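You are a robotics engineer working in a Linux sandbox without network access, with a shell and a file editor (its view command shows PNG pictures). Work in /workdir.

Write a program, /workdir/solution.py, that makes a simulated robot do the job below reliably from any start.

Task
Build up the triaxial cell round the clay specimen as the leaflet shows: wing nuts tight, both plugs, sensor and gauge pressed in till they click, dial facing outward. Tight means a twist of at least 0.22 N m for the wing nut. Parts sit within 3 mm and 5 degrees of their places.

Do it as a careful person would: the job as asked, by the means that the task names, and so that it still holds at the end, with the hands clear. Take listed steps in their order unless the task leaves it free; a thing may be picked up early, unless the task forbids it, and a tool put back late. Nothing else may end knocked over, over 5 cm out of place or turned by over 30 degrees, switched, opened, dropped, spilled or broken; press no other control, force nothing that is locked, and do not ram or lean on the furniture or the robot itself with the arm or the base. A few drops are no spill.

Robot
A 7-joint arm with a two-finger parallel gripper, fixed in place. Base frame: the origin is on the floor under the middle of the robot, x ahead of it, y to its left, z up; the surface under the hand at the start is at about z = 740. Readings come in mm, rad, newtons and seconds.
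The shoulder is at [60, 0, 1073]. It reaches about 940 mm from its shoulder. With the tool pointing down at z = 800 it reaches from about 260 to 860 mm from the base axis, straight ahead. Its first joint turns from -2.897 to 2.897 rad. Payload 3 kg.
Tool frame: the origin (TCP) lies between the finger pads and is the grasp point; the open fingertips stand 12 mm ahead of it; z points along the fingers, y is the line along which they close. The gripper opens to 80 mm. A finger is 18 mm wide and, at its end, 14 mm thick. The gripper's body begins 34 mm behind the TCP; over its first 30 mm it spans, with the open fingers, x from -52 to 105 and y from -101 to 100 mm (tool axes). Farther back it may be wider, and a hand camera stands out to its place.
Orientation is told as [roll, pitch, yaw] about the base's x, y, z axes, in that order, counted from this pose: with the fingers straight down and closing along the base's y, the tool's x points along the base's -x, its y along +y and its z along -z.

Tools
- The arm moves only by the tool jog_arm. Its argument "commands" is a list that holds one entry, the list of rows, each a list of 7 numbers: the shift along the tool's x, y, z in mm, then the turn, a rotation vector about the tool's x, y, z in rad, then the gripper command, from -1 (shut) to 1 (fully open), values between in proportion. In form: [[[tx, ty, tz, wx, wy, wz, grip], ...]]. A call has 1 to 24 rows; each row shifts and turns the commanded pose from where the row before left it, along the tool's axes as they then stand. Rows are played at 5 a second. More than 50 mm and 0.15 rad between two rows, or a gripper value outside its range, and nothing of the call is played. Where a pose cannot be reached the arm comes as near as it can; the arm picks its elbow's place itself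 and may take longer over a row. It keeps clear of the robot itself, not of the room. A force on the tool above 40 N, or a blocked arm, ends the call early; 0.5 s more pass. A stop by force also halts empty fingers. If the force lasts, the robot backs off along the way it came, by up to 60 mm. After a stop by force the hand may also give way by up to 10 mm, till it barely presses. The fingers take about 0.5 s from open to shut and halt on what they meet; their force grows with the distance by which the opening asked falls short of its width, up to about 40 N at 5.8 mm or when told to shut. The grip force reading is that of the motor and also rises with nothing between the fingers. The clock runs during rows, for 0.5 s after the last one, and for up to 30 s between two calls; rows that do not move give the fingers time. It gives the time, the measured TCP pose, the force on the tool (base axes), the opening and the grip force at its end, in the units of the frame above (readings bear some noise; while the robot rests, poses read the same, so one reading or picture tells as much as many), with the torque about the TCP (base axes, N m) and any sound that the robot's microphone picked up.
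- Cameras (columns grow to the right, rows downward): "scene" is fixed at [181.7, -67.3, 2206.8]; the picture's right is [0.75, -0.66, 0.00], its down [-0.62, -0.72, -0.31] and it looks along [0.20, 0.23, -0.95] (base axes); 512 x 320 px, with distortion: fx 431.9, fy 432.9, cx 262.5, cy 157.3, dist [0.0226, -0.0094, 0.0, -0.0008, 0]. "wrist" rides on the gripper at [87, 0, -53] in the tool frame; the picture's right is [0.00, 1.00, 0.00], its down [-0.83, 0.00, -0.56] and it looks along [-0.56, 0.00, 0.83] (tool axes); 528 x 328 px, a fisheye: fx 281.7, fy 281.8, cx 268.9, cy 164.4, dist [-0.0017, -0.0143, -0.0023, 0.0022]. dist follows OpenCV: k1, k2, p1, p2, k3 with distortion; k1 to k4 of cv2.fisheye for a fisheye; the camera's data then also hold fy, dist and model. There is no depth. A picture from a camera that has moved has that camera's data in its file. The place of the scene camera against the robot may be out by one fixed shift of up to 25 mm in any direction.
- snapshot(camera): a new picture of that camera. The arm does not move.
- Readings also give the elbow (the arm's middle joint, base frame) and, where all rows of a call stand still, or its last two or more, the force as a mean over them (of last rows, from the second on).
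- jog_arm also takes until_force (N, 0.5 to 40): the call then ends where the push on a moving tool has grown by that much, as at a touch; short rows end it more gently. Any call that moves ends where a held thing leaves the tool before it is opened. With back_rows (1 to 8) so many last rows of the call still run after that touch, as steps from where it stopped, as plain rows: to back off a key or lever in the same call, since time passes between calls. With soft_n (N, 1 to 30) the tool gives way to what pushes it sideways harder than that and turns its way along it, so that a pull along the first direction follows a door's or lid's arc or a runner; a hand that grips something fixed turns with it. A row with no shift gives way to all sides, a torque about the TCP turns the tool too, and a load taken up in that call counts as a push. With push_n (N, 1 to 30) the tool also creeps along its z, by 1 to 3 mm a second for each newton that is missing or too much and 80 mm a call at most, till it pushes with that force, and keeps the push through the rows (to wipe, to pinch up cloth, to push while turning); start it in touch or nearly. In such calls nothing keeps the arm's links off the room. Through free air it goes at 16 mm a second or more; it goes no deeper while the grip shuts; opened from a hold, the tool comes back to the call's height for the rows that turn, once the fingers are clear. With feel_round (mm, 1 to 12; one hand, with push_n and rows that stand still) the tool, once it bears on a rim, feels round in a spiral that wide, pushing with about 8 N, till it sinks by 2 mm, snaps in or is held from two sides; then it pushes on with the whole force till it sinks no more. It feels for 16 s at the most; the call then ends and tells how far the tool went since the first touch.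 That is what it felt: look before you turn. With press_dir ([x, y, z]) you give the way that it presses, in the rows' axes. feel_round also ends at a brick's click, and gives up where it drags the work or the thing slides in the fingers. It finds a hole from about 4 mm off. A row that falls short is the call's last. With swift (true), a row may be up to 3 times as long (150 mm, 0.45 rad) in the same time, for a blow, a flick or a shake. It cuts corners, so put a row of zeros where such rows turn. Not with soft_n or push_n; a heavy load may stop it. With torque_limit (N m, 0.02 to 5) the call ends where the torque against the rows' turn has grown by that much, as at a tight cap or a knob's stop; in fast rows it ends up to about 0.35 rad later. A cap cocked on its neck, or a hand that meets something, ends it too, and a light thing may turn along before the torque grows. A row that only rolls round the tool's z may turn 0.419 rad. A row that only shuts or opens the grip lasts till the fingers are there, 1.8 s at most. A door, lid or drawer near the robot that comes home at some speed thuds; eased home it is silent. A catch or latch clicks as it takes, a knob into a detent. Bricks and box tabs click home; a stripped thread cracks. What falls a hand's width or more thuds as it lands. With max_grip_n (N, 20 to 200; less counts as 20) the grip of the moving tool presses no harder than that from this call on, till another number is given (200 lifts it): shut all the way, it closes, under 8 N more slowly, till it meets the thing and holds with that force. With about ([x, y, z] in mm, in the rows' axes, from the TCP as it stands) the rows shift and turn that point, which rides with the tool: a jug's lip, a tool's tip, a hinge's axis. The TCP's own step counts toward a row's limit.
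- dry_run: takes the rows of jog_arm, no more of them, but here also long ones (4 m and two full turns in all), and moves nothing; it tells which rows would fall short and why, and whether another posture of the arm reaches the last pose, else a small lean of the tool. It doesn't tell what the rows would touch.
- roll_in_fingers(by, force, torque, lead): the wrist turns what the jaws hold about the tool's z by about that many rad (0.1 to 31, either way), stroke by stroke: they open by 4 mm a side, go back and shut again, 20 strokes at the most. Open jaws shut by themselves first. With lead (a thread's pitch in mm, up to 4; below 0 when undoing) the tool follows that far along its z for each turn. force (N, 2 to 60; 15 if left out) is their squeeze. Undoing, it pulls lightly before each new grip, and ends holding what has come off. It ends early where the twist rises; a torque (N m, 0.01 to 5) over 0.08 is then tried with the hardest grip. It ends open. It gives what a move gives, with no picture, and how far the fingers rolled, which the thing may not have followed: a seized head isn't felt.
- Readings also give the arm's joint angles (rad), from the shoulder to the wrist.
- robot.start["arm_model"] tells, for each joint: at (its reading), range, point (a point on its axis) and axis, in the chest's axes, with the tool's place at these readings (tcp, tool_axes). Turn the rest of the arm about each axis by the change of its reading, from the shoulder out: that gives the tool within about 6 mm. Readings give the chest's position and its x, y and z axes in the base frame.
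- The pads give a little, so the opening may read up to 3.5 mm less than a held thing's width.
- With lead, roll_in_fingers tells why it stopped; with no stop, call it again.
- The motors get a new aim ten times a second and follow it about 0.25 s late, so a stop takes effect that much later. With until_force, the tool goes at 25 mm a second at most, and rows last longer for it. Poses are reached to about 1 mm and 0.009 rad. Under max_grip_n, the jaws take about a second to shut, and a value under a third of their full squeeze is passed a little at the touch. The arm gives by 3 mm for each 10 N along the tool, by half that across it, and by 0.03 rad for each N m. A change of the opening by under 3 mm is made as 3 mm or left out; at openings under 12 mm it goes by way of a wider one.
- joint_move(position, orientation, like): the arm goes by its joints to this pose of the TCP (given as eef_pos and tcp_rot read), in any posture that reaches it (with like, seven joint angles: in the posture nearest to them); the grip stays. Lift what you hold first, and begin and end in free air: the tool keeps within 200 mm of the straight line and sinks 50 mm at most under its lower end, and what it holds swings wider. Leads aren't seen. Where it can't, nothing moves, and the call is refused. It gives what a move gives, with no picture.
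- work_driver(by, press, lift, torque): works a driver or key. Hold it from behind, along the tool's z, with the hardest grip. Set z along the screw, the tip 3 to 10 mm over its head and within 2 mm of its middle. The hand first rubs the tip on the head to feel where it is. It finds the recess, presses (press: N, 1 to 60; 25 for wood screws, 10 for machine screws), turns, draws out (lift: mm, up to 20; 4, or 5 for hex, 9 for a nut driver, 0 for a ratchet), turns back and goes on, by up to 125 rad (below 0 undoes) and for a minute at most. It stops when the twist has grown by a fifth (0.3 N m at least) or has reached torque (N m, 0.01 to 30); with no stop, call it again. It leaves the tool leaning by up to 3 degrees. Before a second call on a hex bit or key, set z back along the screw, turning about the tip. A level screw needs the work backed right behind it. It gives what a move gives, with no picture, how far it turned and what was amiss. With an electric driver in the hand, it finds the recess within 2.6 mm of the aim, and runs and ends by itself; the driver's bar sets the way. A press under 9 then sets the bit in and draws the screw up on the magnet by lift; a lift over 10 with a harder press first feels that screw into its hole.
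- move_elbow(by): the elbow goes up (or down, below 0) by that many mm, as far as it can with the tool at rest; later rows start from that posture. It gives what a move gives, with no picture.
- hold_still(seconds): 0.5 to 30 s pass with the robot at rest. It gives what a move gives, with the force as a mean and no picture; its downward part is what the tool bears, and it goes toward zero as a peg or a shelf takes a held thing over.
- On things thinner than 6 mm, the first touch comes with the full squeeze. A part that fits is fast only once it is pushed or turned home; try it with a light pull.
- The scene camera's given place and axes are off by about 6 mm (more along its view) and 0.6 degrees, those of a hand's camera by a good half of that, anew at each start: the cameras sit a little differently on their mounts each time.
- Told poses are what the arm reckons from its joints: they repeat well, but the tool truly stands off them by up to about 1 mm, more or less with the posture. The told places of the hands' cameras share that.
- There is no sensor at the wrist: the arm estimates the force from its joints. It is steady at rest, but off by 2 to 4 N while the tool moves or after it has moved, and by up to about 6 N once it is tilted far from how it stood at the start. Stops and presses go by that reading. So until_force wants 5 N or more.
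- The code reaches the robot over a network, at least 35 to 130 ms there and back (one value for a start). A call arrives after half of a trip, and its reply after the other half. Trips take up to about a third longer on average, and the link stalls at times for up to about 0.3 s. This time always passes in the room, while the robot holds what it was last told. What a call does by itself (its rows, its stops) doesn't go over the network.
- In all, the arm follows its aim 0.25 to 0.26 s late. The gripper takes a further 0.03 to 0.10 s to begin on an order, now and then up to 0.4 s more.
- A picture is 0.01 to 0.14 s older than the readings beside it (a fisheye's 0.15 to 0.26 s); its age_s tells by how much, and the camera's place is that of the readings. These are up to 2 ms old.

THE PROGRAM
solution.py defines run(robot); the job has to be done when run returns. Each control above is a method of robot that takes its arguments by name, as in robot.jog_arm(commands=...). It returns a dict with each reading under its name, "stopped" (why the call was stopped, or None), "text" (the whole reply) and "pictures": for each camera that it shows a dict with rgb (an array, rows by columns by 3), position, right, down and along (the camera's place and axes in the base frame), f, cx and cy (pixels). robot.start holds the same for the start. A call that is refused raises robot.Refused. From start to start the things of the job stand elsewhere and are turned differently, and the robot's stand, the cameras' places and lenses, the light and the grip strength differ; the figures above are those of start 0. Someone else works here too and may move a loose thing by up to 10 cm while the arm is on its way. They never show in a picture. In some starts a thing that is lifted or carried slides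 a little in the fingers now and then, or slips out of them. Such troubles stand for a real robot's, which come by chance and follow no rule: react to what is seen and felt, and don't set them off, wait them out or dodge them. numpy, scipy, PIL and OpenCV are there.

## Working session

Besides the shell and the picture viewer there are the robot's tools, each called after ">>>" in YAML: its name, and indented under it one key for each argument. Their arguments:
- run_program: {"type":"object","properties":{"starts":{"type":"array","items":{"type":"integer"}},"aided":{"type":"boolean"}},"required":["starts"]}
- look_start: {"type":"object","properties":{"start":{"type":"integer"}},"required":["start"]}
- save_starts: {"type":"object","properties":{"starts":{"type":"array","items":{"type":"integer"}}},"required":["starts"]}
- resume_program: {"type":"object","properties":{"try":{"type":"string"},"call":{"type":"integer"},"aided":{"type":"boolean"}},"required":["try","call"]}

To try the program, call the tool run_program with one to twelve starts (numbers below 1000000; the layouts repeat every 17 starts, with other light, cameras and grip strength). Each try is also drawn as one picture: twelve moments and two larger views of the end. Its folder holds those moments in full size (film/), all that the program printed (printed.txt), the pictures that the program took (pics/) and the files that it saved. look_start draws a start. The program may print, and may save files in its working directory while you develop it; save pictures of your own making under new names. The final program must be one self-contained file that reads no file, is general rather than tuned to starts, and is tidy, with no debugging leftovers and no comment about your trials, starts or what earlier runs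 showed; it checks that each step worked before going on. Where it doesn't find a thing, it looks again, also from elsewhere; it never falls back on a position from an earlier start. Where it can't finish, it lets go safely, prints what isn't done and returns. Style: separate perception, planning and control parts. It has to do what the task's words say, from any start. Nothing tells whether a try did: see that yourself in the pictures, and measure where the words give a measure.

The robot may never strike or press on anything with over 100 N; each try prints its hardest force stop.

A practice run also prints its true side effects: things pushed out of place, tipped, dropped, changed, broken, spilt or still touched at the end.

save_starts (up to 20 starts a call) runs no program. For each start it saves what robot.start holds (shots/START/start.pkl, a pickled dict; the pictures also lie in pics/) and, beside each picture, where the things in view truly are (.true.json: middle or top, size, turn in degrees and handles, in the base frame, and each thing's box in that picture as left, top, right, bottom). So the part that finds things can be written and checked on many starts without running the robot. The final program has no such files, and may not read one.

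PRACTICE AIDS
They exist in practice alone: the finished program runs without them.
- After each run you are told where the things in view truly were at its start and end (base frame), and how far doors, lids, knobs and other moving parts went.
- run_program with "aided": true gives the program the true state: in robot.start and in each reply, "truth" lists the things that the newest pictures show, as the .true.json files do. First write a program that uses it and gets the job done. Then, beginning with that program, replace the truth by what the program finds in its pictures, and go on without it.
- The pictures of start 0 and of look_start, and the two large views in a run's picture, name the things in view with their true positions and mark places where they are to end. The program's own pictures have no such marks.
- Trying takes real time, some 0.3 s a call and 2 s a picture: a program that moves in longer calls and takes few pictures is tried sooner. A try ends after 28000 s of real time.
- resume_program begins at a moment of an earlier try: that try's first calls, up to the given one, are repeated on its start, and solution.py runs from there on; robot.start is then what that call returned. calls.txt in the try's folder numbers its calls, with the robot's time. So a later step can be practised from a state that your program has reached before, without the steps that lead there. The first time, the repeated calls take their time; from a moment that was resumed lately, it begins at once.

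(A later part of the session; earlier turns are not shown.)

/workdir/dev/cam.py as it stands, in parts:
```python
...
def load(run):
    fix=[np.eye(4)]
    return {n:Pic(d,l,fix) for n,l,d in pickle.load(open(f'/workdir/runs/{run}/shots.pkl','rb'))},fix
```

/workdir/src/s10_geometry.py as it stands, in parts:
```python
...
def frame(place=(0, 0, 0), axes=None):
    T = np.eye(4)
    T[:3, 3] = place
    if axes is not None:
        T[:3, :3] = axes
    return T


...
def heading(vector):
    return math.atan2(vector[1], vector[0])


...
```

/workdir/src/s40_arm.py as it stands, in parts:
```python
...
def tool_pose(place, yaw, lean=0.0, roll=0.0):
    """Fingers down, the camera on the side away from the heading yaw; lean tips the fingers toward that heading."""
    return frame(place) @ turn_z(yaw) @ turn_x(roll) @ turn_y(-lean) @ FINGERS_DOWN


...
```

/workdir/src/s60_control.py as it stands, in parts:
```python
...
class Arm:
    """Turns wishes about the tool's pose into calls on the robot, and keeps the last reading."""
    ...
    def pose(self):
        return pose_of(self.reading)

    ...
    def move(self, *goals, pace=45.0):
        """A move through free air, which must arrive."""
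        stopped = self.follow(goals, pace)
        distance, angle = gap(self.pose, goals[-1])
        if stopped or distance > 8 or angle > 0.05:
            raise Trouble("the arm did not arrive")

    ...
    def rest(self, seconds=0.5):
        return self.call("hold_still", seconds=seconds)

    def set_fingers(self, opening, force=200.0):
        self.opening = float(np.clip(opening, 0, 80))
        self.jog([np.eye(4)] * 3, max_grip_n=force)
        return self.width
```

```bash
cd /workdir && cat dev/cam.py dev/dims.py dev/poses0.py dev/x.py dev/build.py dev/lst.py
```

```text
exec(open('/workdir/src/s00_header.py').read()); exec(open('/workdir/src/s10_geometry.py').read())
import pickle
np.set_printoptions(precision=3,suppress=True,linewidth=160)
DOWN=np.diag([-1.,1,-1])
def tool_of(l): return frame(l['eef_pos'],Rotation.from_euler('xyz',l['tcp_rot']).as_matrix()@DOWN)
class Pic:
    def __init__(s,d,l,fix):
        s.rgb=d['rgb'].astype(np.float32); s.d=d; s.l=l; s.fix=fix; s.tool=tool_of(l)
        U,_,V=np.linalg.svd(np.c_[d['right'],d['down'],d['along']]); s.told=frame(d['position'],U@V)
        s.smooth=cv2.GaussianBlur(s.rgb,(0,0),0.6); s.own=np.eye(4)
    @property
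    def cam(s): return s.own@s.told@s.fix[0]
    def project(s,X):
        p=apply(inverse(s.cam),X); r=np.hypot(p[...,0],p[...,1])+1e-9; th=np.arctan2(r,p[...,2]); t2=th*th; k=s.d['dist']
        td=th*(1+t2*(k[0]+t2*(k[1]+t2*(k[2]+t2*k[3]))))/r
        return np.stack([s.d['f']*td*p[...,0]+s.d['cx'],s.d['fy']*td*p[...,1]+s.d['cy']],-1)
    def ray(s,uv):
        uv=np.asarray(uv,float); x=(uv[...,0]-s.d['cx'])/s.d['f']; y=(uv[...,1]-s.d['cy'])/s.d['fy']; td=np.hypot(x,y)+1e-12; th=td.copy(); k=s.d['dist']
        for _ in range(8): t2=th*th; th=td/(1+t2*(k[0]+t2*(k[1]+t2*(k[2]+t2*k[3]))))
        return np.stack([x/td*np.sin(th),y/td*np.sin(th),np.cos(th)],-1)@s.cam[:3,:3].T
    def onplane(s,uv,z):
        d=s.ray(uv); c=s.cam[:3,3]; return c+d*((z-c[2])/d[...,2])[...,None]
    def match(s,shape,T,reach,fingers=True):
        p,t=shape.outline(apply(inverse(T),s.cam[:3,3])); X=apply(T,p); t=t@T[:3,:3].T
        uv=s.project(X); ok=(uv[:,0]>8)&(uv[:,0]<520)&(uv[:,1]>8)&(uv[:,1]<320)
        if fingers: ok&=~((uv[:,1]>232)&(abs(uv[:,0]-268)>90))
        X,t,uv,p=X[ok],t[ok],uv[ok],p[ok]
        if not len(X): return None
        J=np.stack([(s.project(X+0.05*e)-uv)/0.05 for e in np.eye(3)],-1)
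        tt=unit(np.einsum('nij,nj->ni',J,t)); n=np.c_[-tt[:,1],tt[:,0]]; g=np.einsum('ni,nij->nj',n,J)
        o=np.arange(-reach-1,reach+1.01,0.5)
        prof=0
        for a in (-1,0,1):
            q=(uv[:,None]+n[:,None]*o[None,:,None]+a*tt[:,None]).astype(np.float32)
            prof=prof+cv2.remap(s.smooth,q[...,0],q[...,1],cv2.INTER_CUBIC)/3
        gr=np.linalg.norm(prof[:,2:]-prof[:,:-2],axis=2)/1.732; o=o[1:-1]
        pk=(gr[:,1:-1]>=gr[:,2:])&(gr[:,1:-1]>=gr[:,:-2])
        sc=np.sqrt(gr[:,1:-1])*pk*np.exp(-0.5*(o[1:-1]/(0.7*reach))**2); k=sc.argmax(1)+1; i=np.arange(len(k))
        a,b,c=gr[i,k-1],gr[i,k],gr[i,k+1]; r=o[k]+0.25*np.clip((a-c)/(a-2*b+c-1e-9),-1,1)
        w=(sc.max(1)>0)*b**2/(b**2+25)
        return dict(X=X,g=g,r=r,w=w,uv=uv,n=n,p=p)
    def draw(s,items,scale=3,crop=None):
        im=cv2.resize(np.clip(s.rgb[:,:,::-1]*1.3,0,255).astype(np.uint8),None,fx=scale,fy=scale,interpolation=cv2.INTER_CUBIC); U=[]
        for shape,T in items:
            p,t=shape.outline(apply(inverse(T),s.cam[:3,3])); uv=(s.project(apply(T,p))+0.5)*scale-0.5; U.append(uv)
            for u,v in uv:
                if 0<=u<im.shape[1]-1 and 0<=v<im.shape[0]-1: im[int(round(v)),int(round(u))]=(0,255,0)
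        if crop:
            U=np.vstack(U); c=((U.min(0)+U.max(0))/2).astype(int); im=cv2.getRectSubPix(im,crop,(float(c[0]),float(c[1])))
        return im
def load(run):
    fix=[np.eye(4)]
    return {n:Pic(d,l,fix) for n,l,d in pickle.load(open(f'/workdir/runs/{run}/shots.pkl','rb'))},fix
exec(open('/workdir/dev/cam.py').read())
from scipy.spatial import cKDTree
import sys; sys.path.insert(0,'/workdir/dev')
from sheet import sheet
def peg(r,lo,hi,at=None,ch=0,paint=None):
    return Turned([(0,lo),(r,lo),(r,hi),(0,hi)] ,at,paint)
class Obj:
    def __init__(s,build,dims,T,views,dof=(0,1,5),free=None):
        s.build,s.dims,s.T,s.views,s.dof=build,dims,T,views,list(dof); s.free=list(dims) if free is None else free
def solve(objs,fixes,reaches,own=0.0,cal=True,verbose=True,intr=False):
    """objs: each has views (list of Pic) ; T may be list per run. dims shared through dict identity"""
    for reach in reaches:
        idx={}
        def col(k): return idx.setdefault(k,len(idx))
        blocks=[]; cache={}
        for oi,o in enumerate(objs):
            if id(o.dims) not in cache: cache[id(o.dims)]=(o.build(**o.dims),{k:o.build(**{**o.dims,k:o.dims[k]+0.01}) for k in o.free})
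            sh,pert=cache[id(o.dims)]
            for p in o.views:
                m=p.match(sh,o.T,reach)
                if m is None: continue
                g,X=m['g'],m['X']; J=[];C=[]
                Jo=np.c_[g,np.cross(X-o.T[:3,3],g)]
                for d in o.dof: J.append(Jo[:,d]); C.append(col(('o',oi,d)))
                cam=p.cam; Xc=apply(inverse(cam),X); gc=g@cam[:3,:3]; Jc=-np.c_[gc,np.cross(Xc,gc)]
                if cal:
                    for d in range(6): J.append(Jc[:,d]); C.append(col(('f',id(p.fix),d)))
                if intr:
                    q=m['uv']-[p.d['cx'],p.d['cy']]; rad=(q*m['n']).sum(1); th2=(q*q).sum(1)/281.7**2
                    for nm,v in (('f',rad/281.7),('k',rad*th2/100),('cx',m['n'][:,0]),('cy',m['n'][:,1])): J.append(v); C.append(col(('i',id(p.fix),nm)))
                if own:
                    Jw=-np.c_[g,np.cross(X-cam[:3,3],g)]
                    for d in range(6): J.append(Jw[:,d]); C.append(col(('v',id(p),d)))
                eye=apply(inverse(o.T),cam[:3,3])
                for k,s2 in pert.items():
                    q,_=s2.outline(eye); dd,ii=cKDTree(q).query(m['p']); dp=(q[ii]-m['p'])/0.01*(dd<0.04)[:,None]
                    J.append(((dp@o.T[:3,:3].T)*g).sum(1)); C.append(col(('d',id(o.dims),k)))
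                blocks.append((np.array(J).T,np.array(C),m['r'],m['w'],p))
        n=len(idx); x=np.zeros(n); pics={id(p):p for o in objs for p in o.views}
        for it in range(4):
            H=np.eye(n)*1e-3; b=np.zeros(n); R=[]
            for J,C,r,w,p in blocks:
                e=r-J@x[C]; ww=w/(1+(e/max(0.3,reach/5))**2)**2/0.3**2*0.25; H[np.ix_(C,C)]+=J.T@(J*ww[:,None]); b[C]+=J.T@(ww*r); R.append(e[w>0.5])
            for k,i in idx.items():
                if k[0]=='v':
                    p=pics[k[1]]; cur=getattr(p,'ov',np.zeros(6))[k[2]]; s_=own*(1 if k[2]<3 else 0.0025); H[i,i]+=1/s_**2; b[i]-=cur/s_**2
                if k[0]=='d': H[i,i]+=0.3
            x=np.linalg.solve(H,b)
        for oi,o in enumerate(objs):
            t=np.zeros(6)
            for d in o.dof: t[d]=x[idx[('o',oi,d)]] if ('o',oi,d) in idx else 0
            o.T=nudged(o.T,t)
        done=set()
        for o in objs:
            if id(o.dims) in done: continue
            done.add(id(o.dims))
            for k in o.free: o.dims[k]+=x[idx[('d',id(o.dims),k)]]
        if intr:
            for p in pics.values():
                G=lambda nm:x[idx[('i',id(p.fix),nm)]]
                p.d=dict(p.d); p.d['f']+=G('f'); p.d['fy']+=G('f'); p.d['cx']+=G('cx'); p.d['cy']+=G('cy'); p.d['dist']=p.d['dist']+[G('k')/100,0,0,0]
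        for f in fixes:
            if ('f',id(f),0) in idx:
                t=np.array([x[idx[('f',id(f),d)]] for d in range(6)]); f[0]=f[0]@frame(t[:3],turn(t[3:])[:3,:3])
        if own:
            for p in pics.values():
                if ('v',id(p),0) not in idx: continue
                t=np.array([x[idx[('v',id(p),d)]] for d in range(6)]); c=p.cam; p.own=nudged(c,t)@inverse(c)@p.own; p.ov=getattr(p,'ov',np.zeros(6))+t
        if verbose: print('reach',reach,'median |e|',round(float(np.median(abs(np.concatenate(R)))),3))
def rounded(h,r,n=5):
    return [(sx*(h-r)+r*math.cos(a),sy*(h-r)+r*math.sin(a)) for k,(sx,sy) in enumerate(((1,1),(-1,1),(-1,-1),(1,-1))) for a in k*math.pi/2+np.linspace(0,math.pi/2,n)]
def base(R,h,Rb,hb,Rp,hp,rod,rr,top,bx,by0,by1,bh,px,py,pr,ph,hole,ring):
    pcs=[Turned([(R,0),(R,h),(Rb,h),(Rb,hb),(Rp,hb),(Rp,hp),(0,hp)]),block((-bx,bx),(by0,by1),(0,bh))]
    pcs+=[Turned([(rr,h),(rr,top),(0,top)],shift(a*rod,b*rod)) for a in (-1,1) for b in (-1,1)]
    for a in (-1,0,1):
        at=shift(a*px,py); pcs+=[Turned([(pr,bh),(pr,ph),(0,ph)],at),mark(hole,ph,at),mark(ring,bh,at)]
    return Shape(pcs,3)
def head(h,cr,lo,t,rod,hole,vent,vr,br,top,bore):
    pcs=[Prism(rounded(h,cr,7),lo,t),Turned([(br+1,t),(br,t),(br,top),(0,top)]),mark(bore,top),mark(vr,t,shift(0,-vent))]
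    pcs+=[mark(hole,t,shift(a*rod,b*rod)) for a in (-1,1) for b in (-1,1)]
    return Shape(pcs,2.5)
def ring(R,r,lo,hi): return Shape([Turned([(r,lo),(R,lo),(R,hi),(r,hi),(r,lo),(R,lo)],solid=False)],4,hull=[Rod(R,lo,hi)])
def cyl(R,lo,hi): return Shape([peg(R,lo,hi)],2)
def T_(x,y,yaw,z=740): return frame((x,y,z))@turn_z(math.radians(yaw))
def show(d): return {k:round(float(v),2) for k,v in d.items()}
def load_cal():
    runs=[load(r) for r in ('007_start0','007_start17','007_start34')]
    M0=frame((86.6,0,-53.7),turn((-0.4678,-0.4678,1.5195))[:3,:3])
    for (P,fix),(f,own) in zip(runs,pickle.load(open('/workdir/dev/cal007.pkl','rb'))):
        fix[0]=f
        for n,p in P.items(): p.told=p.tool@M0; p.own=own[n]
    return runs
class Lines:
    def __init__(s,segs,sp=1.0):
        s.p=np.vstack([midpoints(a,b,np.linalg.norm(np.subtract(b,a))/n) for a,b,n in segs]); s.t=np.vstack([np.tile(unit(np.subtract(b,a)),(n,1)) for a,b,n in segs])
    def outline(s,eye): return s.p,s.t
def finger(side,x,tip,wb,out,d0,d1,k0,k1,x2,rear):
    L=[((x,wb,7),(x,wb,-4),10),((x,out,7),(x,out,-4),10),((x,wb+1,tip),(x,out-1,tip),4),((x,2,tip),(x,wb-1,tip),4),
       ((x2,d0,-8),(x2,d1,-19),12),((x2,k0,-8),(x2,k1,-19),12),((6,7.9,rear),(-6,7.9,rear),10)]
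    return Lines([(np.multiply(a,(1,side,1)),np.multiply(b,(1,side,1)),n) for a,b,n in L])

def ortho(p,T,w,h,sc):
    g=np.stack(np.meshgrid(np.arange(-w,w,1/sc),np.arange(h,-h,-1/sc)),-1); uv=p.project(apply(T,np.concatenate([g,0*g[...,:1]],-1))).astype(np.float32)
    im=np.clip(cv2.remap(p.rgb,uv[...,0],uv[...,1],cv2.INTER_CUBIC)[:,:,::-1]*1.5,0,255).astype(np.uint8)
    for x in range(-w//10*10,w,10):
        for y in range(-h//10*10,h+1,10): cv2.circle(im,(int((x+w)*sc),int((h-y)*sc)),1 if x or y else 3,(0,255,0),-1)
    return im
exec(open('/workdir/dev/dims.py').read())
import pickle
exec(open('/workdir/src/s20_parts.py').read())
runs=load_cal(); P,fix=runs[0]
print(fix[0])
def fit(kind,T,views,dof=(0,1,5)):
    o=Obj(lambda:SHAPES[kind],{},T,[P[v] for v in P if v.startswith(views)],dof)
    solve([o],[],[6,4,3,2,2],cal=False,verbose=False)
    print(kind,o.T[:3,3].round(2),round(math.degrees(heading(o.T[:3,0])),2))
    return o.T
B=np.array([525,409])+26*np.array([math.sin(math.radians(48)),math.cos(math.radians(48))])
R={}
R['base']=fit('base',T_(*B,-48),'base')
R['head']=fit('head',T_(232,705,-21),'head')
R['ring']=fit('ring',T_(258,420,0,757),'tray',(0,1))
R['disc1']=fit('disc',T_(128,454,0,757.3),'tray',(0,1))
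R['disc2']=fit('disc',T_(163,516,0,757.3),'tray',(0,1))
R['wall']=fit('wall',T_(420,577,0),'wall',(0,1))
R['specimen']=fit('specimen',T_(702,251,0),'block',(0,1))
R['cap']=fit('cap',T_(358,318,0),('ram','tray','base'),(0,1))
R['ram']=fit('ram',T_(298,259,0),('ram'),(0,1))
pickle.dump((R,fix[0]),open('/workdir/dev/poses0.pkl','wb'))
def lying(kind,c,yaw,h,mid,views):
    best=None
    for flip in (0,math.pi):
        T=frame((c[0],c[1],740+h))@turn_z(math.radians(yaw)+flip)@turn_x(math.pi/2)@shift(z=-mid)
        o=Obj(lambda:SHAPES[kind],{},T,[P[v] for v in P if v.startswith(views)],(0,1,5))
        solve([o],[],[5,4,3,2,2],cal=False,verbose=False)
        ms=[m for m in (p.match(SHAPES[kind],o.T,2) for p in o.views) if m]
        sc=np.mean(np.concatenate([m['w']*(abs(m['r'])<0.8) for m in ms])); print(kind,flip,round(sc,3),o.T[:3,3].round(1),o.T[:3,2].round(2))
        if best is None or sc>best[0]: best=(sc,o.T)
    return best[1]
R['nut']=lying('nut',(481,99),35,9.5,12,'nut')
R['nut2']=lying('nut',(758,-42),4,9.5,12,'block')
R['vent']=lying('vent plug',(362,158),-82-90,8,13,'yellow')
R['red']=lying('red plug',(637,314),-58-90,9.5,18.5,('block','base'))
R['sensor']=lying('sensor',(579,265),-142-90,11,32,('block','base'))
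R['gauge']=lying('gauge',(453,249),98,11,39.5,('nut','base'))
R['rack']=fit('rack',T_(670,144,-49),'block')
pickle.dump((R,fix[0]),open('/workdir/dev/poses0.pkl','wb'))
import pickle
np.set_printoptions(suppress=True)
def show(tag,a):
    r=a.reading
    print(tag,np.round(r['eef_pos'],1),np.round(np.array(r['tcp_rot'])*1000),'F',r['force'],'M',r['moment'],'w',r['width'],r['gripper_force'],(r['stopped'] or '')[:30],[l for l in r['text'].split('\n') if not l.startswith(('time_s','eef','tcp_','force','moment','width','gripper_f','joint','elbow','chest','mean f','stopped in'))])
def snap(a,name):
    a.rest(); p=a.robot.snapshot(camera='wrist')['pictures']['wrist']
    cv2.imwrite(name+'.png',p['rgb'][:,:,::-1]); pickle.dump((a.reading,p),open(name+'.pkl','wb'))
def at(p,z,yaw): return tool_pose((p[0],p[1],z),yaw)
def over(a,T,h):
    P=a.pose; a.move(frame((P[0,3],P[1,3],h),P[:3,:3])); a.move(frame((T[0,3],T[1,3],h),T[:3,:3]))
import glob,sys
parts=[open(f).read().strip('\n') for f in sorted(glob.glob('/workdir/src/s*.py'))]
parts+=[open(f).read().strip('\n') for f in sys.argv[1:]]
src='\n\n\n'.join(parts)+'\n'
compile(src,'solution.py','exec')
open('/workdir/solution.py','w').write(src)
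import json,pickle,collections,math,sys
by=collections.defaultdict(list)
for i in range(17):
    seen={}
    for c in ('scene','wrist'):
        d=json.load(open(f'shots/{i}/pics/000_{c}.true.json'))
        for t in d['things']:
            seen[(t['name'],tuple(t['centre']))]=t
    for k,t in seen.items(): by[t['name']].append((i,t))
for n,l in by.items():
    if n in ('cell base','red sealing ring','porous disc'): continue
    print(n,len(l),set(tuple(t['size']) for i,t in l),set((t['tilt'],)+tuple(t['foot_top_z']) for i,t in l))
    print('   ',' '.join(f"{i}:({t['centre'][0]:.0f},{t['centre'][1]:.0f} r{math.hypot(t['centre'][0]-60,t['centre'][1]):.0f} y{t['yaw']:.0f})" for i,t in l))
```

```bash
cd /workdir && python3 dev/lst.py | cut -c1-330; ls shots/1/pics; python3 -c "
import json;d=json.load(open('shots/1/pics/'+sorted(__import__('os').listdir('shots/1/pics'))[2]));print(json.dumps(d)[:3000])"
```

```text
clay specimen 17 {(38.0, 38.0, 76.0)} {(0, 740.0, 816.0)}
    0:(702,251 r689 y102) 1:(799,7 r739 y127) 2:(585,-114 r537 y13) 3:(862,226 r833 y-120) 4:(704,282 r703 y-156) 5:(718,-42 r659 y5) 6:(655,-35 r596 y66) 7:(696,-92 r643 y138) 8:(785,-43 r726 y-47) 9:(735,-15 r675 y147) 10:(620,-541 r779 y5) 11:(315,-107 r277 y101) 12:(378,-514 r604 y60) 13:(645,231 r629 y-134) 14:(890,172 r848
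brass loading cap 17 {(38.0, 38.0, 20.0)} {(0, 740.0, 760.0)}
    0:(358,318 r436 y-173) 1:(599,139 r557 y-41) 2:(807,-45 r748 y11) 3:(804,275 r793 y-85) 4:(360,199 r360 y19) 5:(897,126 r846 y-97) 6:(493,113 r448 y43) 7:(573,383 r640 y159) 8:(543,217 r530 y-9) 9:(549,260 r554 y29) 10:(479,106 r432 y-71) 11:(343,-351 r451 y-69) 12:(464,-675 r787 y131) 13:(215,289 r328 y-118) 14:(520,49 r463
clear cell wall 17 {(104.0, 104.0, 145.0)} {(0, 740.0, 885.0)}
    0:(420,577 r680 y-26) 1:(415,505 r617 y-53) 2:(374,498 r589 y-92) 3:(425,668 r761 y14) 4:(331,518 r585 y-52) 5:(469,611 r735 y-132) 6:(446,595 r709 y98) 7:(347,559 r628 y-70) 8:(609,601 r814 y102) 9:(476,672 r790 y136) 10:(637,173 r602 y3) 11:(571,111 r523 y-36) 12:(506,41 r448 y-3) 13:(272,554 r593 y-87) 14:(488,400 r586 y7
blue cell head 17 {(132.0, 132.0, 46.0)} {(0, 740.0, 786.0)}
    0:(232,705 r726 y-21) 1:(446,680 r782 y-140) 2:(202,621 r637 y30) 3:(246,832 r853 y-106) 4:(363,715 r777 y23) 5:(249,699 r724 y162) 6:(301,705 r745 y-65) 7:(403,738 r814 y125) 8:(279,732 r764 y57) 9:(270,769 r797 y61) 10:(674,365 r714 y-52) 11:(639,314 r659 y-7) 12:(610,200 r585 y-66) 13:(175,784 r792 y-82) 14:(311,584 r636 
loading ram 17 {(22.0, 22.0, 76.0)} {(0, 740.0, 816.0)}
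    0:(298,259 r352 y156) 1:(834,-61 r776 y-92) 2:(661,217 r639 y-136) 3:(391,388 r510 y-5) 4:(909,43 r850 y177) 5:(731,316 r742 y-88) 6:(608,23 r548 y94) 7:(644,459 r743 y-43) 8:(698,65 r641 y-149) 9:(685,403 r744 y-7) 10:(715,-487 r816 y8) 11:(418,-288 r459 y-5) 12:(327,-649 r702 y50) 13:(486,299 r520 y-24) 14:(771,167 r730 y1
wing nut 68 {(46.0, 19.0, 24.0)} {(90, 734.0, 765.0), (94, 733.0, 765.0), (90, 740.0, 759.0)}
    0:(481,99 r432 y35) 0:(878,74 r821 y-13) 0:(758,-42 r699 y4) 0:(801,122 r751 y-176) 1:(554,88 r502 y138) 1:(899,-44 r840 y83) 1:(703,-11 r643 y-159) 1:(521,222 r512 y-115) 2:(483,2 r423 y24) 2:(426,82 r375 y-113) 2:(745,-179 r708 y-140) 2:(682,-78 r627 y-73) 3:(426,332 r494 y-93) 3:(524,183 r499 y29) 3:(742,72 r686 y-49) 3:(
yellow vent plug 17 {(16.0, 16.0, 26.0)} {(90, 740.0, 756.0)}
    0:(362,158 r341 y-82) 1:(734,-57 r676 y26) 2:(583,-18 r523 y-12) 3:(695,19 r635 y137) 4:(453,53 r397 y-174) 5:(658,164 r620 y22) 6:(678,66 r622 y105) 7:(860,42 r801 y-131) 8:(659,8 r599 y-52) 9:(559,191 r534 y171) 10:(571,-493 r710 y-24) 11:(446,-478 r614 y81) 12:(401,-353 r491 y-76) 13:(361,119 r324 y-42) 14:(609,33 r550 y-
blue pressure sensor 17 {(22.0, 22.0, 64.0)} {(90, 738.0, 764.0), (90, 740.0, 762.0)}
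    0:(579,265 r583 y-142) 1:(699,291 r702 y81) 2:(596,112 r548 y119) 3:(619,117 r571 y-132) 4:(745,153 r702 y125) 5:(673,-88 r619 y-149) 6:(791,-116 r740 y-130) 7:(838,89 r783 y-139) 8:(622,-20 r562 y-79) 9:(737,273 r730 y-111) 10:(360,-297 r422 y115) 11:(401,-567 r662 y-109) 12:(430,-598 r703 y-81) 13:(563,36 r504 y164) 14:(92
pressure gauge 8 {(50.0, 22.0, 79.0)} {(93, 738.0, 778.0), (90, 740.0, 762.0)}
    0:(453,249 r465 y98) 1:(462,234 r465 y-177) 3:(672,401 r732 y-157) 7:(723,16 r663 y-90) 8:(641,140 r598 y-167) 9:(603,83 r549 y-4) 15:(817,-18 r757 y-172) 16:(706,-228 r685 y-107)
steel ball 9 {(14.0, 14.0, 14.0)} {(0, 740.0, 754.0)}
    2:(700,-21 r640 y-8) 4:(713,-88 r659 y140) 5:(459,166 r432 y160) 6:(596,97 r545 y-91) 10:(488,-456 r625 y175) 11:(599,-435 r693 y69) 12:(407,-676 r760 y98) 13:(327,153 r308 y178) 14:(556,-28 r497 y-38)
000_scene.json
000_scene.png
000_scene.true.json
000_wrist.json
000_wrist.png
000_wrist.true.json
{"time_s": 0.0, "things": [{"name": "cell base", "centre": [585.0, 388.0, 837.0], "size": [176.0, 228.0, 193.0], "yaw": -46.0, "tilt": 0, "foot_top_z": [740.0, 933.0], "box": [230, 74, 292, 171]}, {"name": "red sealing ring", "centre": [256.0, 430.0, 759.0], "size": [114.0, 114.0, 5.0], "yaw": -46.0, "tilt": 0, "foot_top_z": [757.0, 762.0], "box": [142, 181, 186, 224]}, {"name": "porous disc", "centre": [141.0, 500.0, 760.0], "size": [38.0, 38.0, 7.0], "yaw": -46.0, "tilt": 0, "foot_top_z": [757.0, 764.0], "box": [106, 207, 121, 222]}, {"name": "clay specimen", "centre": [799.0, 7.0, 778.0], "size": [38.0, 38.0, 76.0], "yaw": 127.0, "tilt": 0, "foot_top_z": [740.0, 816.0], "box": [406, 156, 430, 178]}, {"name": "porous disc", "centre": [193.0, 549.0, 760.0], "size": [38.0, 38.0, 7.0], "yaw": -46.0, "tilt": 0, "foot_top_z": [757.0, 764.0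], "box": [109, 181, 124, 195]}, {"name": "brass loading cap", "centre": [599.0, 139.0, 750.0], "size": [38.0, 38.0, 20.0], "yaw": -41.0, "tilt": 0, "foot_top_z": [740.0, 760.0], "box": [322, 180, 337, 196]}, {"name": "clear cell wall", "centre": [415.0, 505.0, 812.0], "size": [104.0, 104.0, 145.0], "yaw": -53.0, "tilt": 0, "foot_top_z": [740.0, 885.0], "box": [159, 108, 208, 163]}, {"name": "blue cell head", "centre": [446.0, 680.0, 763.0], "size": [132.0, 132.0, 46.0], "yaw": -140.0, "tilt": 0, "foot_top_z": [740.0, 786.0], "box": [130, 74, 181, 120]}, {"name": "loading ram", "centre": [834.0, -61.0, 778.0], "size": [22.0, 22.0, 76.0], "yaw": -92.0, "tilt": 0, "foot_top_z": [740.0, 816.0], "box": [438, 168, 455, 181]}, {"name": "wing nut", "centre": [554.0, 88.0, 749.0], "size": [46.0, 19.0, 24.0], "yaw": 138.0, "tilt": 90, "foot_top_z": [740.0, 759.0], "box": [324, 208, 341, 218]}, {"name": "wing nut", "centre": [899.0, -44.0, 749.0], "size": [46.0, 19.0, 24.0], "yaw": 83.0, "tilt": 90, "foot_top_z": [740.0, 759.0], "box": [444, 150, 459, 164]}, {"name": "wing nut", "centre": [703.0, -11.0, 749.0], "size": [46.0, 19.0, 24.0], "yaw": -159.0, "tilt": 90, "foot_top_z": [740.0, 759.0]}, {"name": "wing nut", "centre": [521.0, 222.0, 749.0], "size": [46.0, 19.0, 24.0], "yaw": -115.0, "tilt": 90, "foot_top_z": [740.0, 759.0], "box": [281, 179, 294, 196]}, {"name": "yellow vent plug", "centre": [734.0, -57.0, 748.0], "size": [16.0, 16.0, 26.0], "yaw": 26.0, "tilt": 90, "foot_top_z": [740.0, 756.0], "box": [413, 198, 421, 208]}, {"name": "blue pressure sensor", "centre": [699.0, 291.0, 751.0], "size": [22.0, 22.0, 64.0], "yaw": 81.0, "tilt": 90, "foot_top_z": [740.0, 762.0], "box": [306, 117, 323, 137]}, {"name": "pressure gauge", "centre": [462.0, 234.0, 751.0], "size": [50.0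, 22.0, 79.0], "yaw": -177.0, "tilt": 90, "foot_top_z": [740.0, 762.0], "box": [257, 186, 281, 210]}]}
```

View /workdir/start0/pics/000_wrist.png

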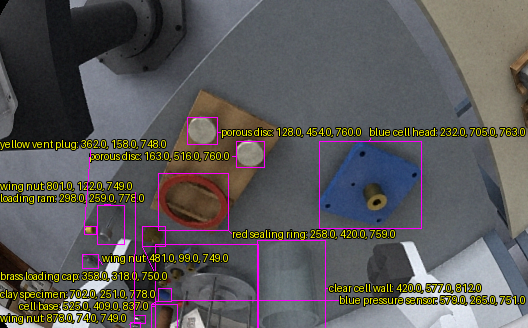

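```bash
cd /workdir && cat > dev/lst2.py <<'E'
import json,pickle,math,numpy as np
for i in range(17):
    s=pickle.load(open(f'shots/{i}/start.pkl','rb'))
    seen={}
    for j in (i,i+17):
      for c in ('scene','wrist'):
        for t in json.load(open(f'shots/{j}/pics/000_{c}.true.json'))['things']: seen[(t['name'],tuple(t['centre']))]=t
    az=[math.degrees(math.atan2(t['centre'][1],t['centre'][0]-60)) for t in seen.values()]
    b=[t for t in seen.values() if t['name']=='cell base'][0]
    odd=[(t['name'][:6],t['tilt'],t['foot_top_z']) for t in seen.values() if t['tilt']>1 and t['foot_top_z'][0]!=740]
    print(i,np.round(s['eef_pos']),s['chest position'][2],'az',round(min(az)),round(max(az)),'base',b['centre'][:2],b['yaw'],odd)
print(s.keys()); print(s['arm_model']['range'])
E
python3 dev/lst2.py
```

```text
0 [  43.  540. 1036.] 1072.7 az -3 81 base [525.0, 409.0] -48.0 []
1 [ 547.  -60. 1064.] 1072.9 az -5 81 base [585.0, 388.0] -46.0 []
2 [ 386.  264. 1031.] 1073.1 az -15 79 base [491.0, 288.0] -41.0 [('wing n', 90, [734.0, 765.0])]
3 [ 216.  516. 1085.] 1073.2 az 2 79 base [524.0, 482.0] -44.0 []
4 [ 169.  361. 1061.] 1072.8 az -8 85 base [474.0, 356.0] 104.0 []
5 [ 377.  273. 1087.] 1073.0 az -8 76 base [564.0, 379.0] -47.0 []
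6 [ 433.  198. 1034.] 1072.7 az -13 80 base [476.0, 348.0] -36.0 []
7 [ 216.  509. 1093.] 1072.9 az -8 89 base [404.0, 307.0] 149.0 []
8 [ 338.  348. 1077.] 1073.0 az -3 79 base [533.0, 392.0] -45.0 [('blue p', 90, [738.0, 764.0]), ('pressu', 93, [738.0, 778.0])]
9 [182. 528. 995.] 1073.0 az -1 90 base [493.0, 437.0] 124.0 []
10 [ 506.  -14. 1095.] 1073.1 az -54 45 base [605.0, -55.0] -96.0 []
11 [ 394.  116. 1076.] 1073.1 az -59 42 base [490.0, -96.0] -105.0 [('wing n', 94, [733.0, 765.0])]
12 [ 466. -136. 1050.] 1073.1 az -68 35 base [546.0, -153.0] 2.0 []
13 [ 362.  427. 1081.] 1073.2 az -5 93 base [397.0, 402.0] -46.0 []
14 [ 369.  315. 1075.] 1073.1 az -13 69 base [592.0, 213.0] -37.0 []
15 [  74.  546. 1010.] 1072.8 az -11 86 base [520.0, 436.0] 153.0 []
16 [ 462. -229. 1029.] 1073.0 az -59 33 base [460.0, -105.0] -90.0 []
dict_keys(['stopped', 'text', 'time_s', 'eef_pos', 'tcp_rot', 'force', 'moment', 'width', 'gripper_force', 'joint angles', 'elbow', 'chest position', 'chest axes', 'pictures', 'arm_model'])
[[-2.86234, 2.86234], [-1.72788, 1.72788], [-2.86234, 2.86234], [0.10472, 3.03687], [-2.86234, 2.86234], [-0.57596, 3.12414], [-3.64774, 2.07694]]
```

```bash
cd /workdir && cat > dev/e9.py <<'E'
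def run(robot):
    a=Arm(robot); shots=[]; truth={}
    def at(az,r,z=1060,lean=0.0): return tool_pose((60+r*math.cos(az),r*math.sin(az),z),az,lean)
    def go(az,r):
        p=a.pose; a0=math.atan2(p[1,3],p[0,3]-60); r0=math.hypot(p[1,3],p[0,3]-60); y0=heading(-p[:3,0]); n=1+int(abs(az-a0)/0.2); g=[]
        for k in range(1,n+1):
            s=k/n; T=at(a0+s*(az-a0),r0+s*(r-r0)); g.append(tool_pose(T[:3,3],y0+s*(az-y0)))
        a.move(*g)
    def shot(n):
        a.rest(); s=robot.snapshot(camera='wrist'); l={k:v for k,v in a.reading.items() if k not in('pictures','truth')}
        shots.append((n,l,s['pictures']['wrist']))
        for t in s.get('truth',[]): truth[(t['name'],tuple(t['centre']))]=t
    a.move(frame((*a.pose[:2,3],1060),a.pose[:3,:3]))
    for d in range(-75,110,22):
        go(math.radians(d),400); shot(f'in{d}')
        if d==35:
            for w in (50,22):
                a.set_fingers(w); shot(f'w{w}')
            a.set_fingers(80)
    az=[math.degrees(math.atan2(t['centre'][1],t['centre'][0]-60)) for t in truth.values() if 'leaf' not in t['name']]
    for d in range(90,-80,-22):
        if min(az)-16<d<max(az)+16: go(math.radians(d),640); shot(f'out{d}')
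    pickle.dump((shots,list(truth.values()),{k:v for k,v in robot.start.items() if k!='truth'}),open('survey.pkl','wb'))
E
python3 dev/build.py dev/x.py dev/e9.py
```

```text
(no output)
```

>>> run_program:
  starts: [36]
  aided: true

```text
start 36: the program ran to its end; ended at 62 s after 53 calls; force stops 0; side effects: none; picture: runs/017_start36/film.png
truly, at the start (base frame, mm): cell base middle [491.0, 288.0, 837.0], turned -41.0 degrees; red sealing ring middle [260.0, 319.0, 759.0], turned -36.0 degrees; porous disc middle [134.0, 367.0, 760.0], turned -36.0 degrees; clay specimen middle [585.0, -114.0, 778.0], turned 13.0 degrees; porous disc middle [177.0, 425.0, 760.0], turned -36.0 degrees; brass loading cap middle [807.0, -45.0, 750.0], turned 11.0 degrees; steel ball middle [700.0, -21.0, 747.0], turned -8.0 degrees; clear cell wall middle [374.0, 498.0, 812.0], turned -92.0 degrees; blue cell head middle [202.0, 621.0, 763.0], turned 30.0 degrees; loading ram middle [661.0, 217.0, 778.0], turned -136.0 degrees; wing nut middle [483.0, 2.0, 749.0], turned 24.0 degrees; wing nut middle [426.0, 81.0, 749.0], turned -113.0 degrees; wing nut middle [745.0, -179.0, 749.0], turned -140.0 degrees; wing nut middle [682.0, -78.0, 749.0], turned -73.0 degrees; yellow vent plug middle [583.0, -19.0, 748.0], turned -12.0 degrees; blue pressure sensor middle [596.0, 112.0, 751.0], turned 119.0 degrees
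truly, at the end (base frame, mm): cell base middle [491.0, 288.0, 837.0], turned -41.0 degrees; red sealing ring middle [260.0, 319.0, 759.0], turned -36.0 degrees; porous disc middle [134.0, 367.0, 760.0], turned -36.0 degrees; clay specimen middle [585.0, -114.0, 778.0], turned 13.0 degrees; porous disc middle [177.0, 425.0, 760.0], turned -36.0 degrees; brass loading cap middle [807.0, -45.0, 750.0], turned 11.0 degrees; steel ball middle [700.0, -21.0, 747.0], turned -8.0 degrees; clear cell wall middle [374.0, 498.0, 812.0], turned -92.0 degrees; blue cell head middle [202.0, 621.0, 763.0], turned 30.0 degrees; loading ram middle [661.0, 217.0, 778.0], turned -136.0 degrees; wing nut middle [483.0, 2.0, 749.0], turned 24.0 degrees; wing nut middle [745.0, -179.0, 749.0], turned -140.0 degrees; wing nut middle [682.0, -78.0, 749.0], turned -73.0 degrees; yellow vent plug middle [583.0, -19.0, 748.0], turned -12.0 degrees; blue pressure sensor middle [596.0, 112.0, 751.0], turned 119.0 degrees; pressure gauge middle [530.0, -37.0, 751.0], turned 24.0 degrees
```

```bash
cd /workdir && cat dev/sheet.py; ls runs/017_start36 runs/017_start36/pics | head -50; python3 - <<'E'
import pickle,cv2,numpy as np
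shots,truth,st=pickle.load(open('runs/017_start36/survey.pkl','rb'))
ims=[]
for n,l,d in shots:
    if n[0]=='w': continue
    im=d['rgb'][:,:,::-1].copy(); cv2.putText(im,n,(5,15),0,0.5,(0,255,255)); ims.append(im)
while len(ims)%3: ims.append(0*ims[0])
cv2.imwrite('dev/a.png',np.vstack([np.hstack(ims[i:i+3]) for i in range(0,len(ims),3)]))
print(len(truth),sorted(set(t['name'] for t in truth)))
E
```

```text
import cv2,numpy as np,sys,os
def sheet(paths,out,cols=3,scale=1.0,crop=None):
    ims=[]
    for p in paths:
        im=cv2.imread(p) if isinstance(p,str) else p
        if crop: im=im[crop[1]:crop[3],crop[0]:crop[2]]
        im=cv2.resize(im,None,fx=scale,fy=scale,interpolation=cv2.INTER_CUBIC)
        if isinstance(p,str): cv2.putText(im,os.path.basename(p)[:-4],(5,16),0,0.55,(0,255,255),1)
        ims.append(im)
    h=max(i.shape[0] for i in ims); w=max(i.shape[1] for i in ims)
    ims=[cv2.copyMakeBorder(i,0,h-i.shape[0],0,w-i.shape[1],0) for i in ims]
    while len(ims)%cols: ims.append(ims[0]*0)
    cv2.imwrite(out,np.vstack([np.hstack(ims[k:k+cols]) for k in range(0,len(ims),cols)]))
if __name__=='__main__':
    a=sys.argv; sheet(a[5:],a[1],int(a[2]),float(a[3]),None if a[4]=='-' else [int(x) for x in a[4].split(',')])
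runs/017_start36:
calls.txt
film
film.png
pics
printed.txt
solution.py
survey.pkl

runs/017_start36/pics:
000_scene.json
000_scene.png
000_wrist.json
000_wrist.png
005_wrist.json
005_wrist.png
008_wrist.json
008_wrist.png
012_wrist.json
012_wrist.png
015_wrist.json
015_wrist.png
019_wrist.json
019_wrist.png
022_wrist.json
022_wrist.png
026_wrist.json
026_wrist.png
029_wrist.json
029_wrist.png
034_wrist.json
034_wrist.png
038_wrist.json
038_wrist.png
041_wrist.json
041_wrist.png
045_wrist.json
045_wrist.png
048_wrist.json
048_wrist.png
052_wrist.json
052_wrist.png
055_wrist.json
055_wrist.png
059_wrist.json
059_wrist.png
062_wrist.json
062_wrist.png
17 ['blue cell head', 'blue pressure sensor', 'brass loading cap', 'cell base', 'clay specimen', 'clear cell wall', 'loading ram', 'porous disc', 'pressure gauge', 'red sealing ring', 'steel ball', 'wing nut', 'yellow vent plug']
```

View /workdir/dev/a.png

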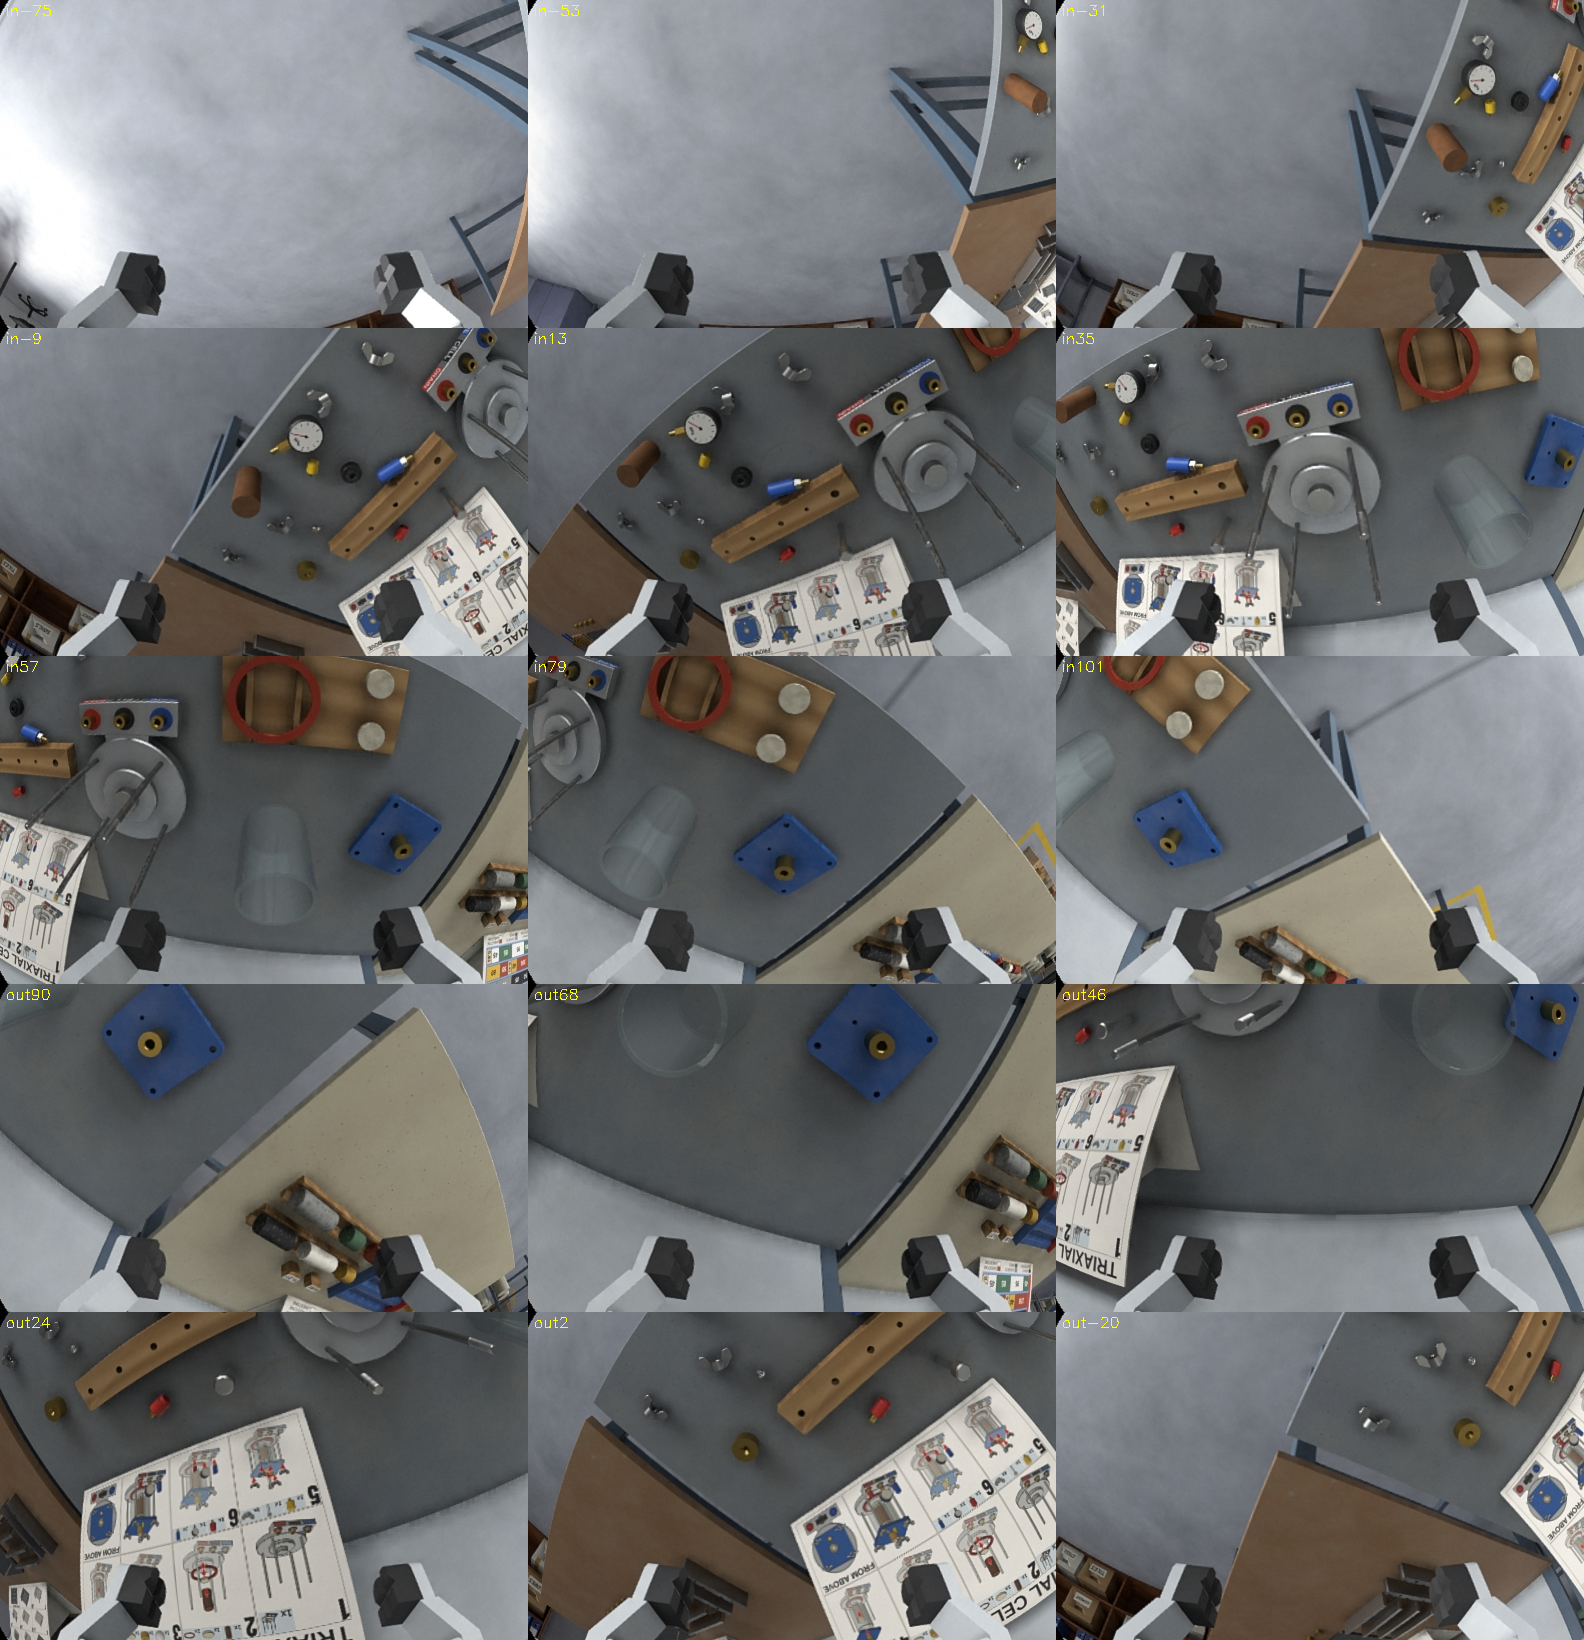

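```bash
cd /workdir && cat > dev/e9.py <<'E'
def run(robot):
    a=Arm(robot); shots=[]; truth={}
    def go(az,r,lean):
        p=a.pose; a0=math.atan2(p[1,3],p[0,3]-60); r0=math.hypot(p[1,3],p[0,3]-60); y0=heading(-p[:3,0]); n=1+int(abs(az-a0)/0.2); g=[]
        l0=math.asin(p[2,0])*-1
        for k in range(1,n+1):
            s=k/n; A=a0+s*(az-a0); R=r0+s*(r-r0); g.append(tool_pose((60+R*math.cos(A),R*math.sin(A),1020),y0+s*(az-y0),l0+s*(lean-l0)))
        a.move(*g)
    def shot(n):
        a.rest(); s=robot.snapshot(camera='wrist'); l={k:v for k,v in a.reading.items() if k not in('pictures','truth')}
        shots.append((n,l,s['pictures']['wrist']))
        for t in s.get('truth',[]): truth[(t['name'],tuple(t['centre']))]=t
    a.move(frame((*a.pose[:2,3],1020),a.pose[:3,:3]))
    b=[t for t in robot.start['truth'] if t['name']=='cell base'][0]['centre']; mid=20*round(math.degrees(math.atan2(b[1],b[0]-60))/20)
    for d in range(mid-60,mid+61,20):
        go(math.radians(d),380,-0.2); shot(f'in{d}')
        if d==mid:
            for w in (50,22):
                a.set_fingers(w); shot(f'w{w}')
            a.set_fingers(80)
    for d in range(mid+53,mid-60,-15):
        go(math.radians(d),590,0); shot(f'out{d}')
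    pickle.dump((shots,list(truth.values()),{k:v for k,v in robot.start.items() if k!='truth'}),open('survey.pkl','wb'))
E
python3 dev/build.py dev/x.py dev/e9.py
```

```text
(no output)
```

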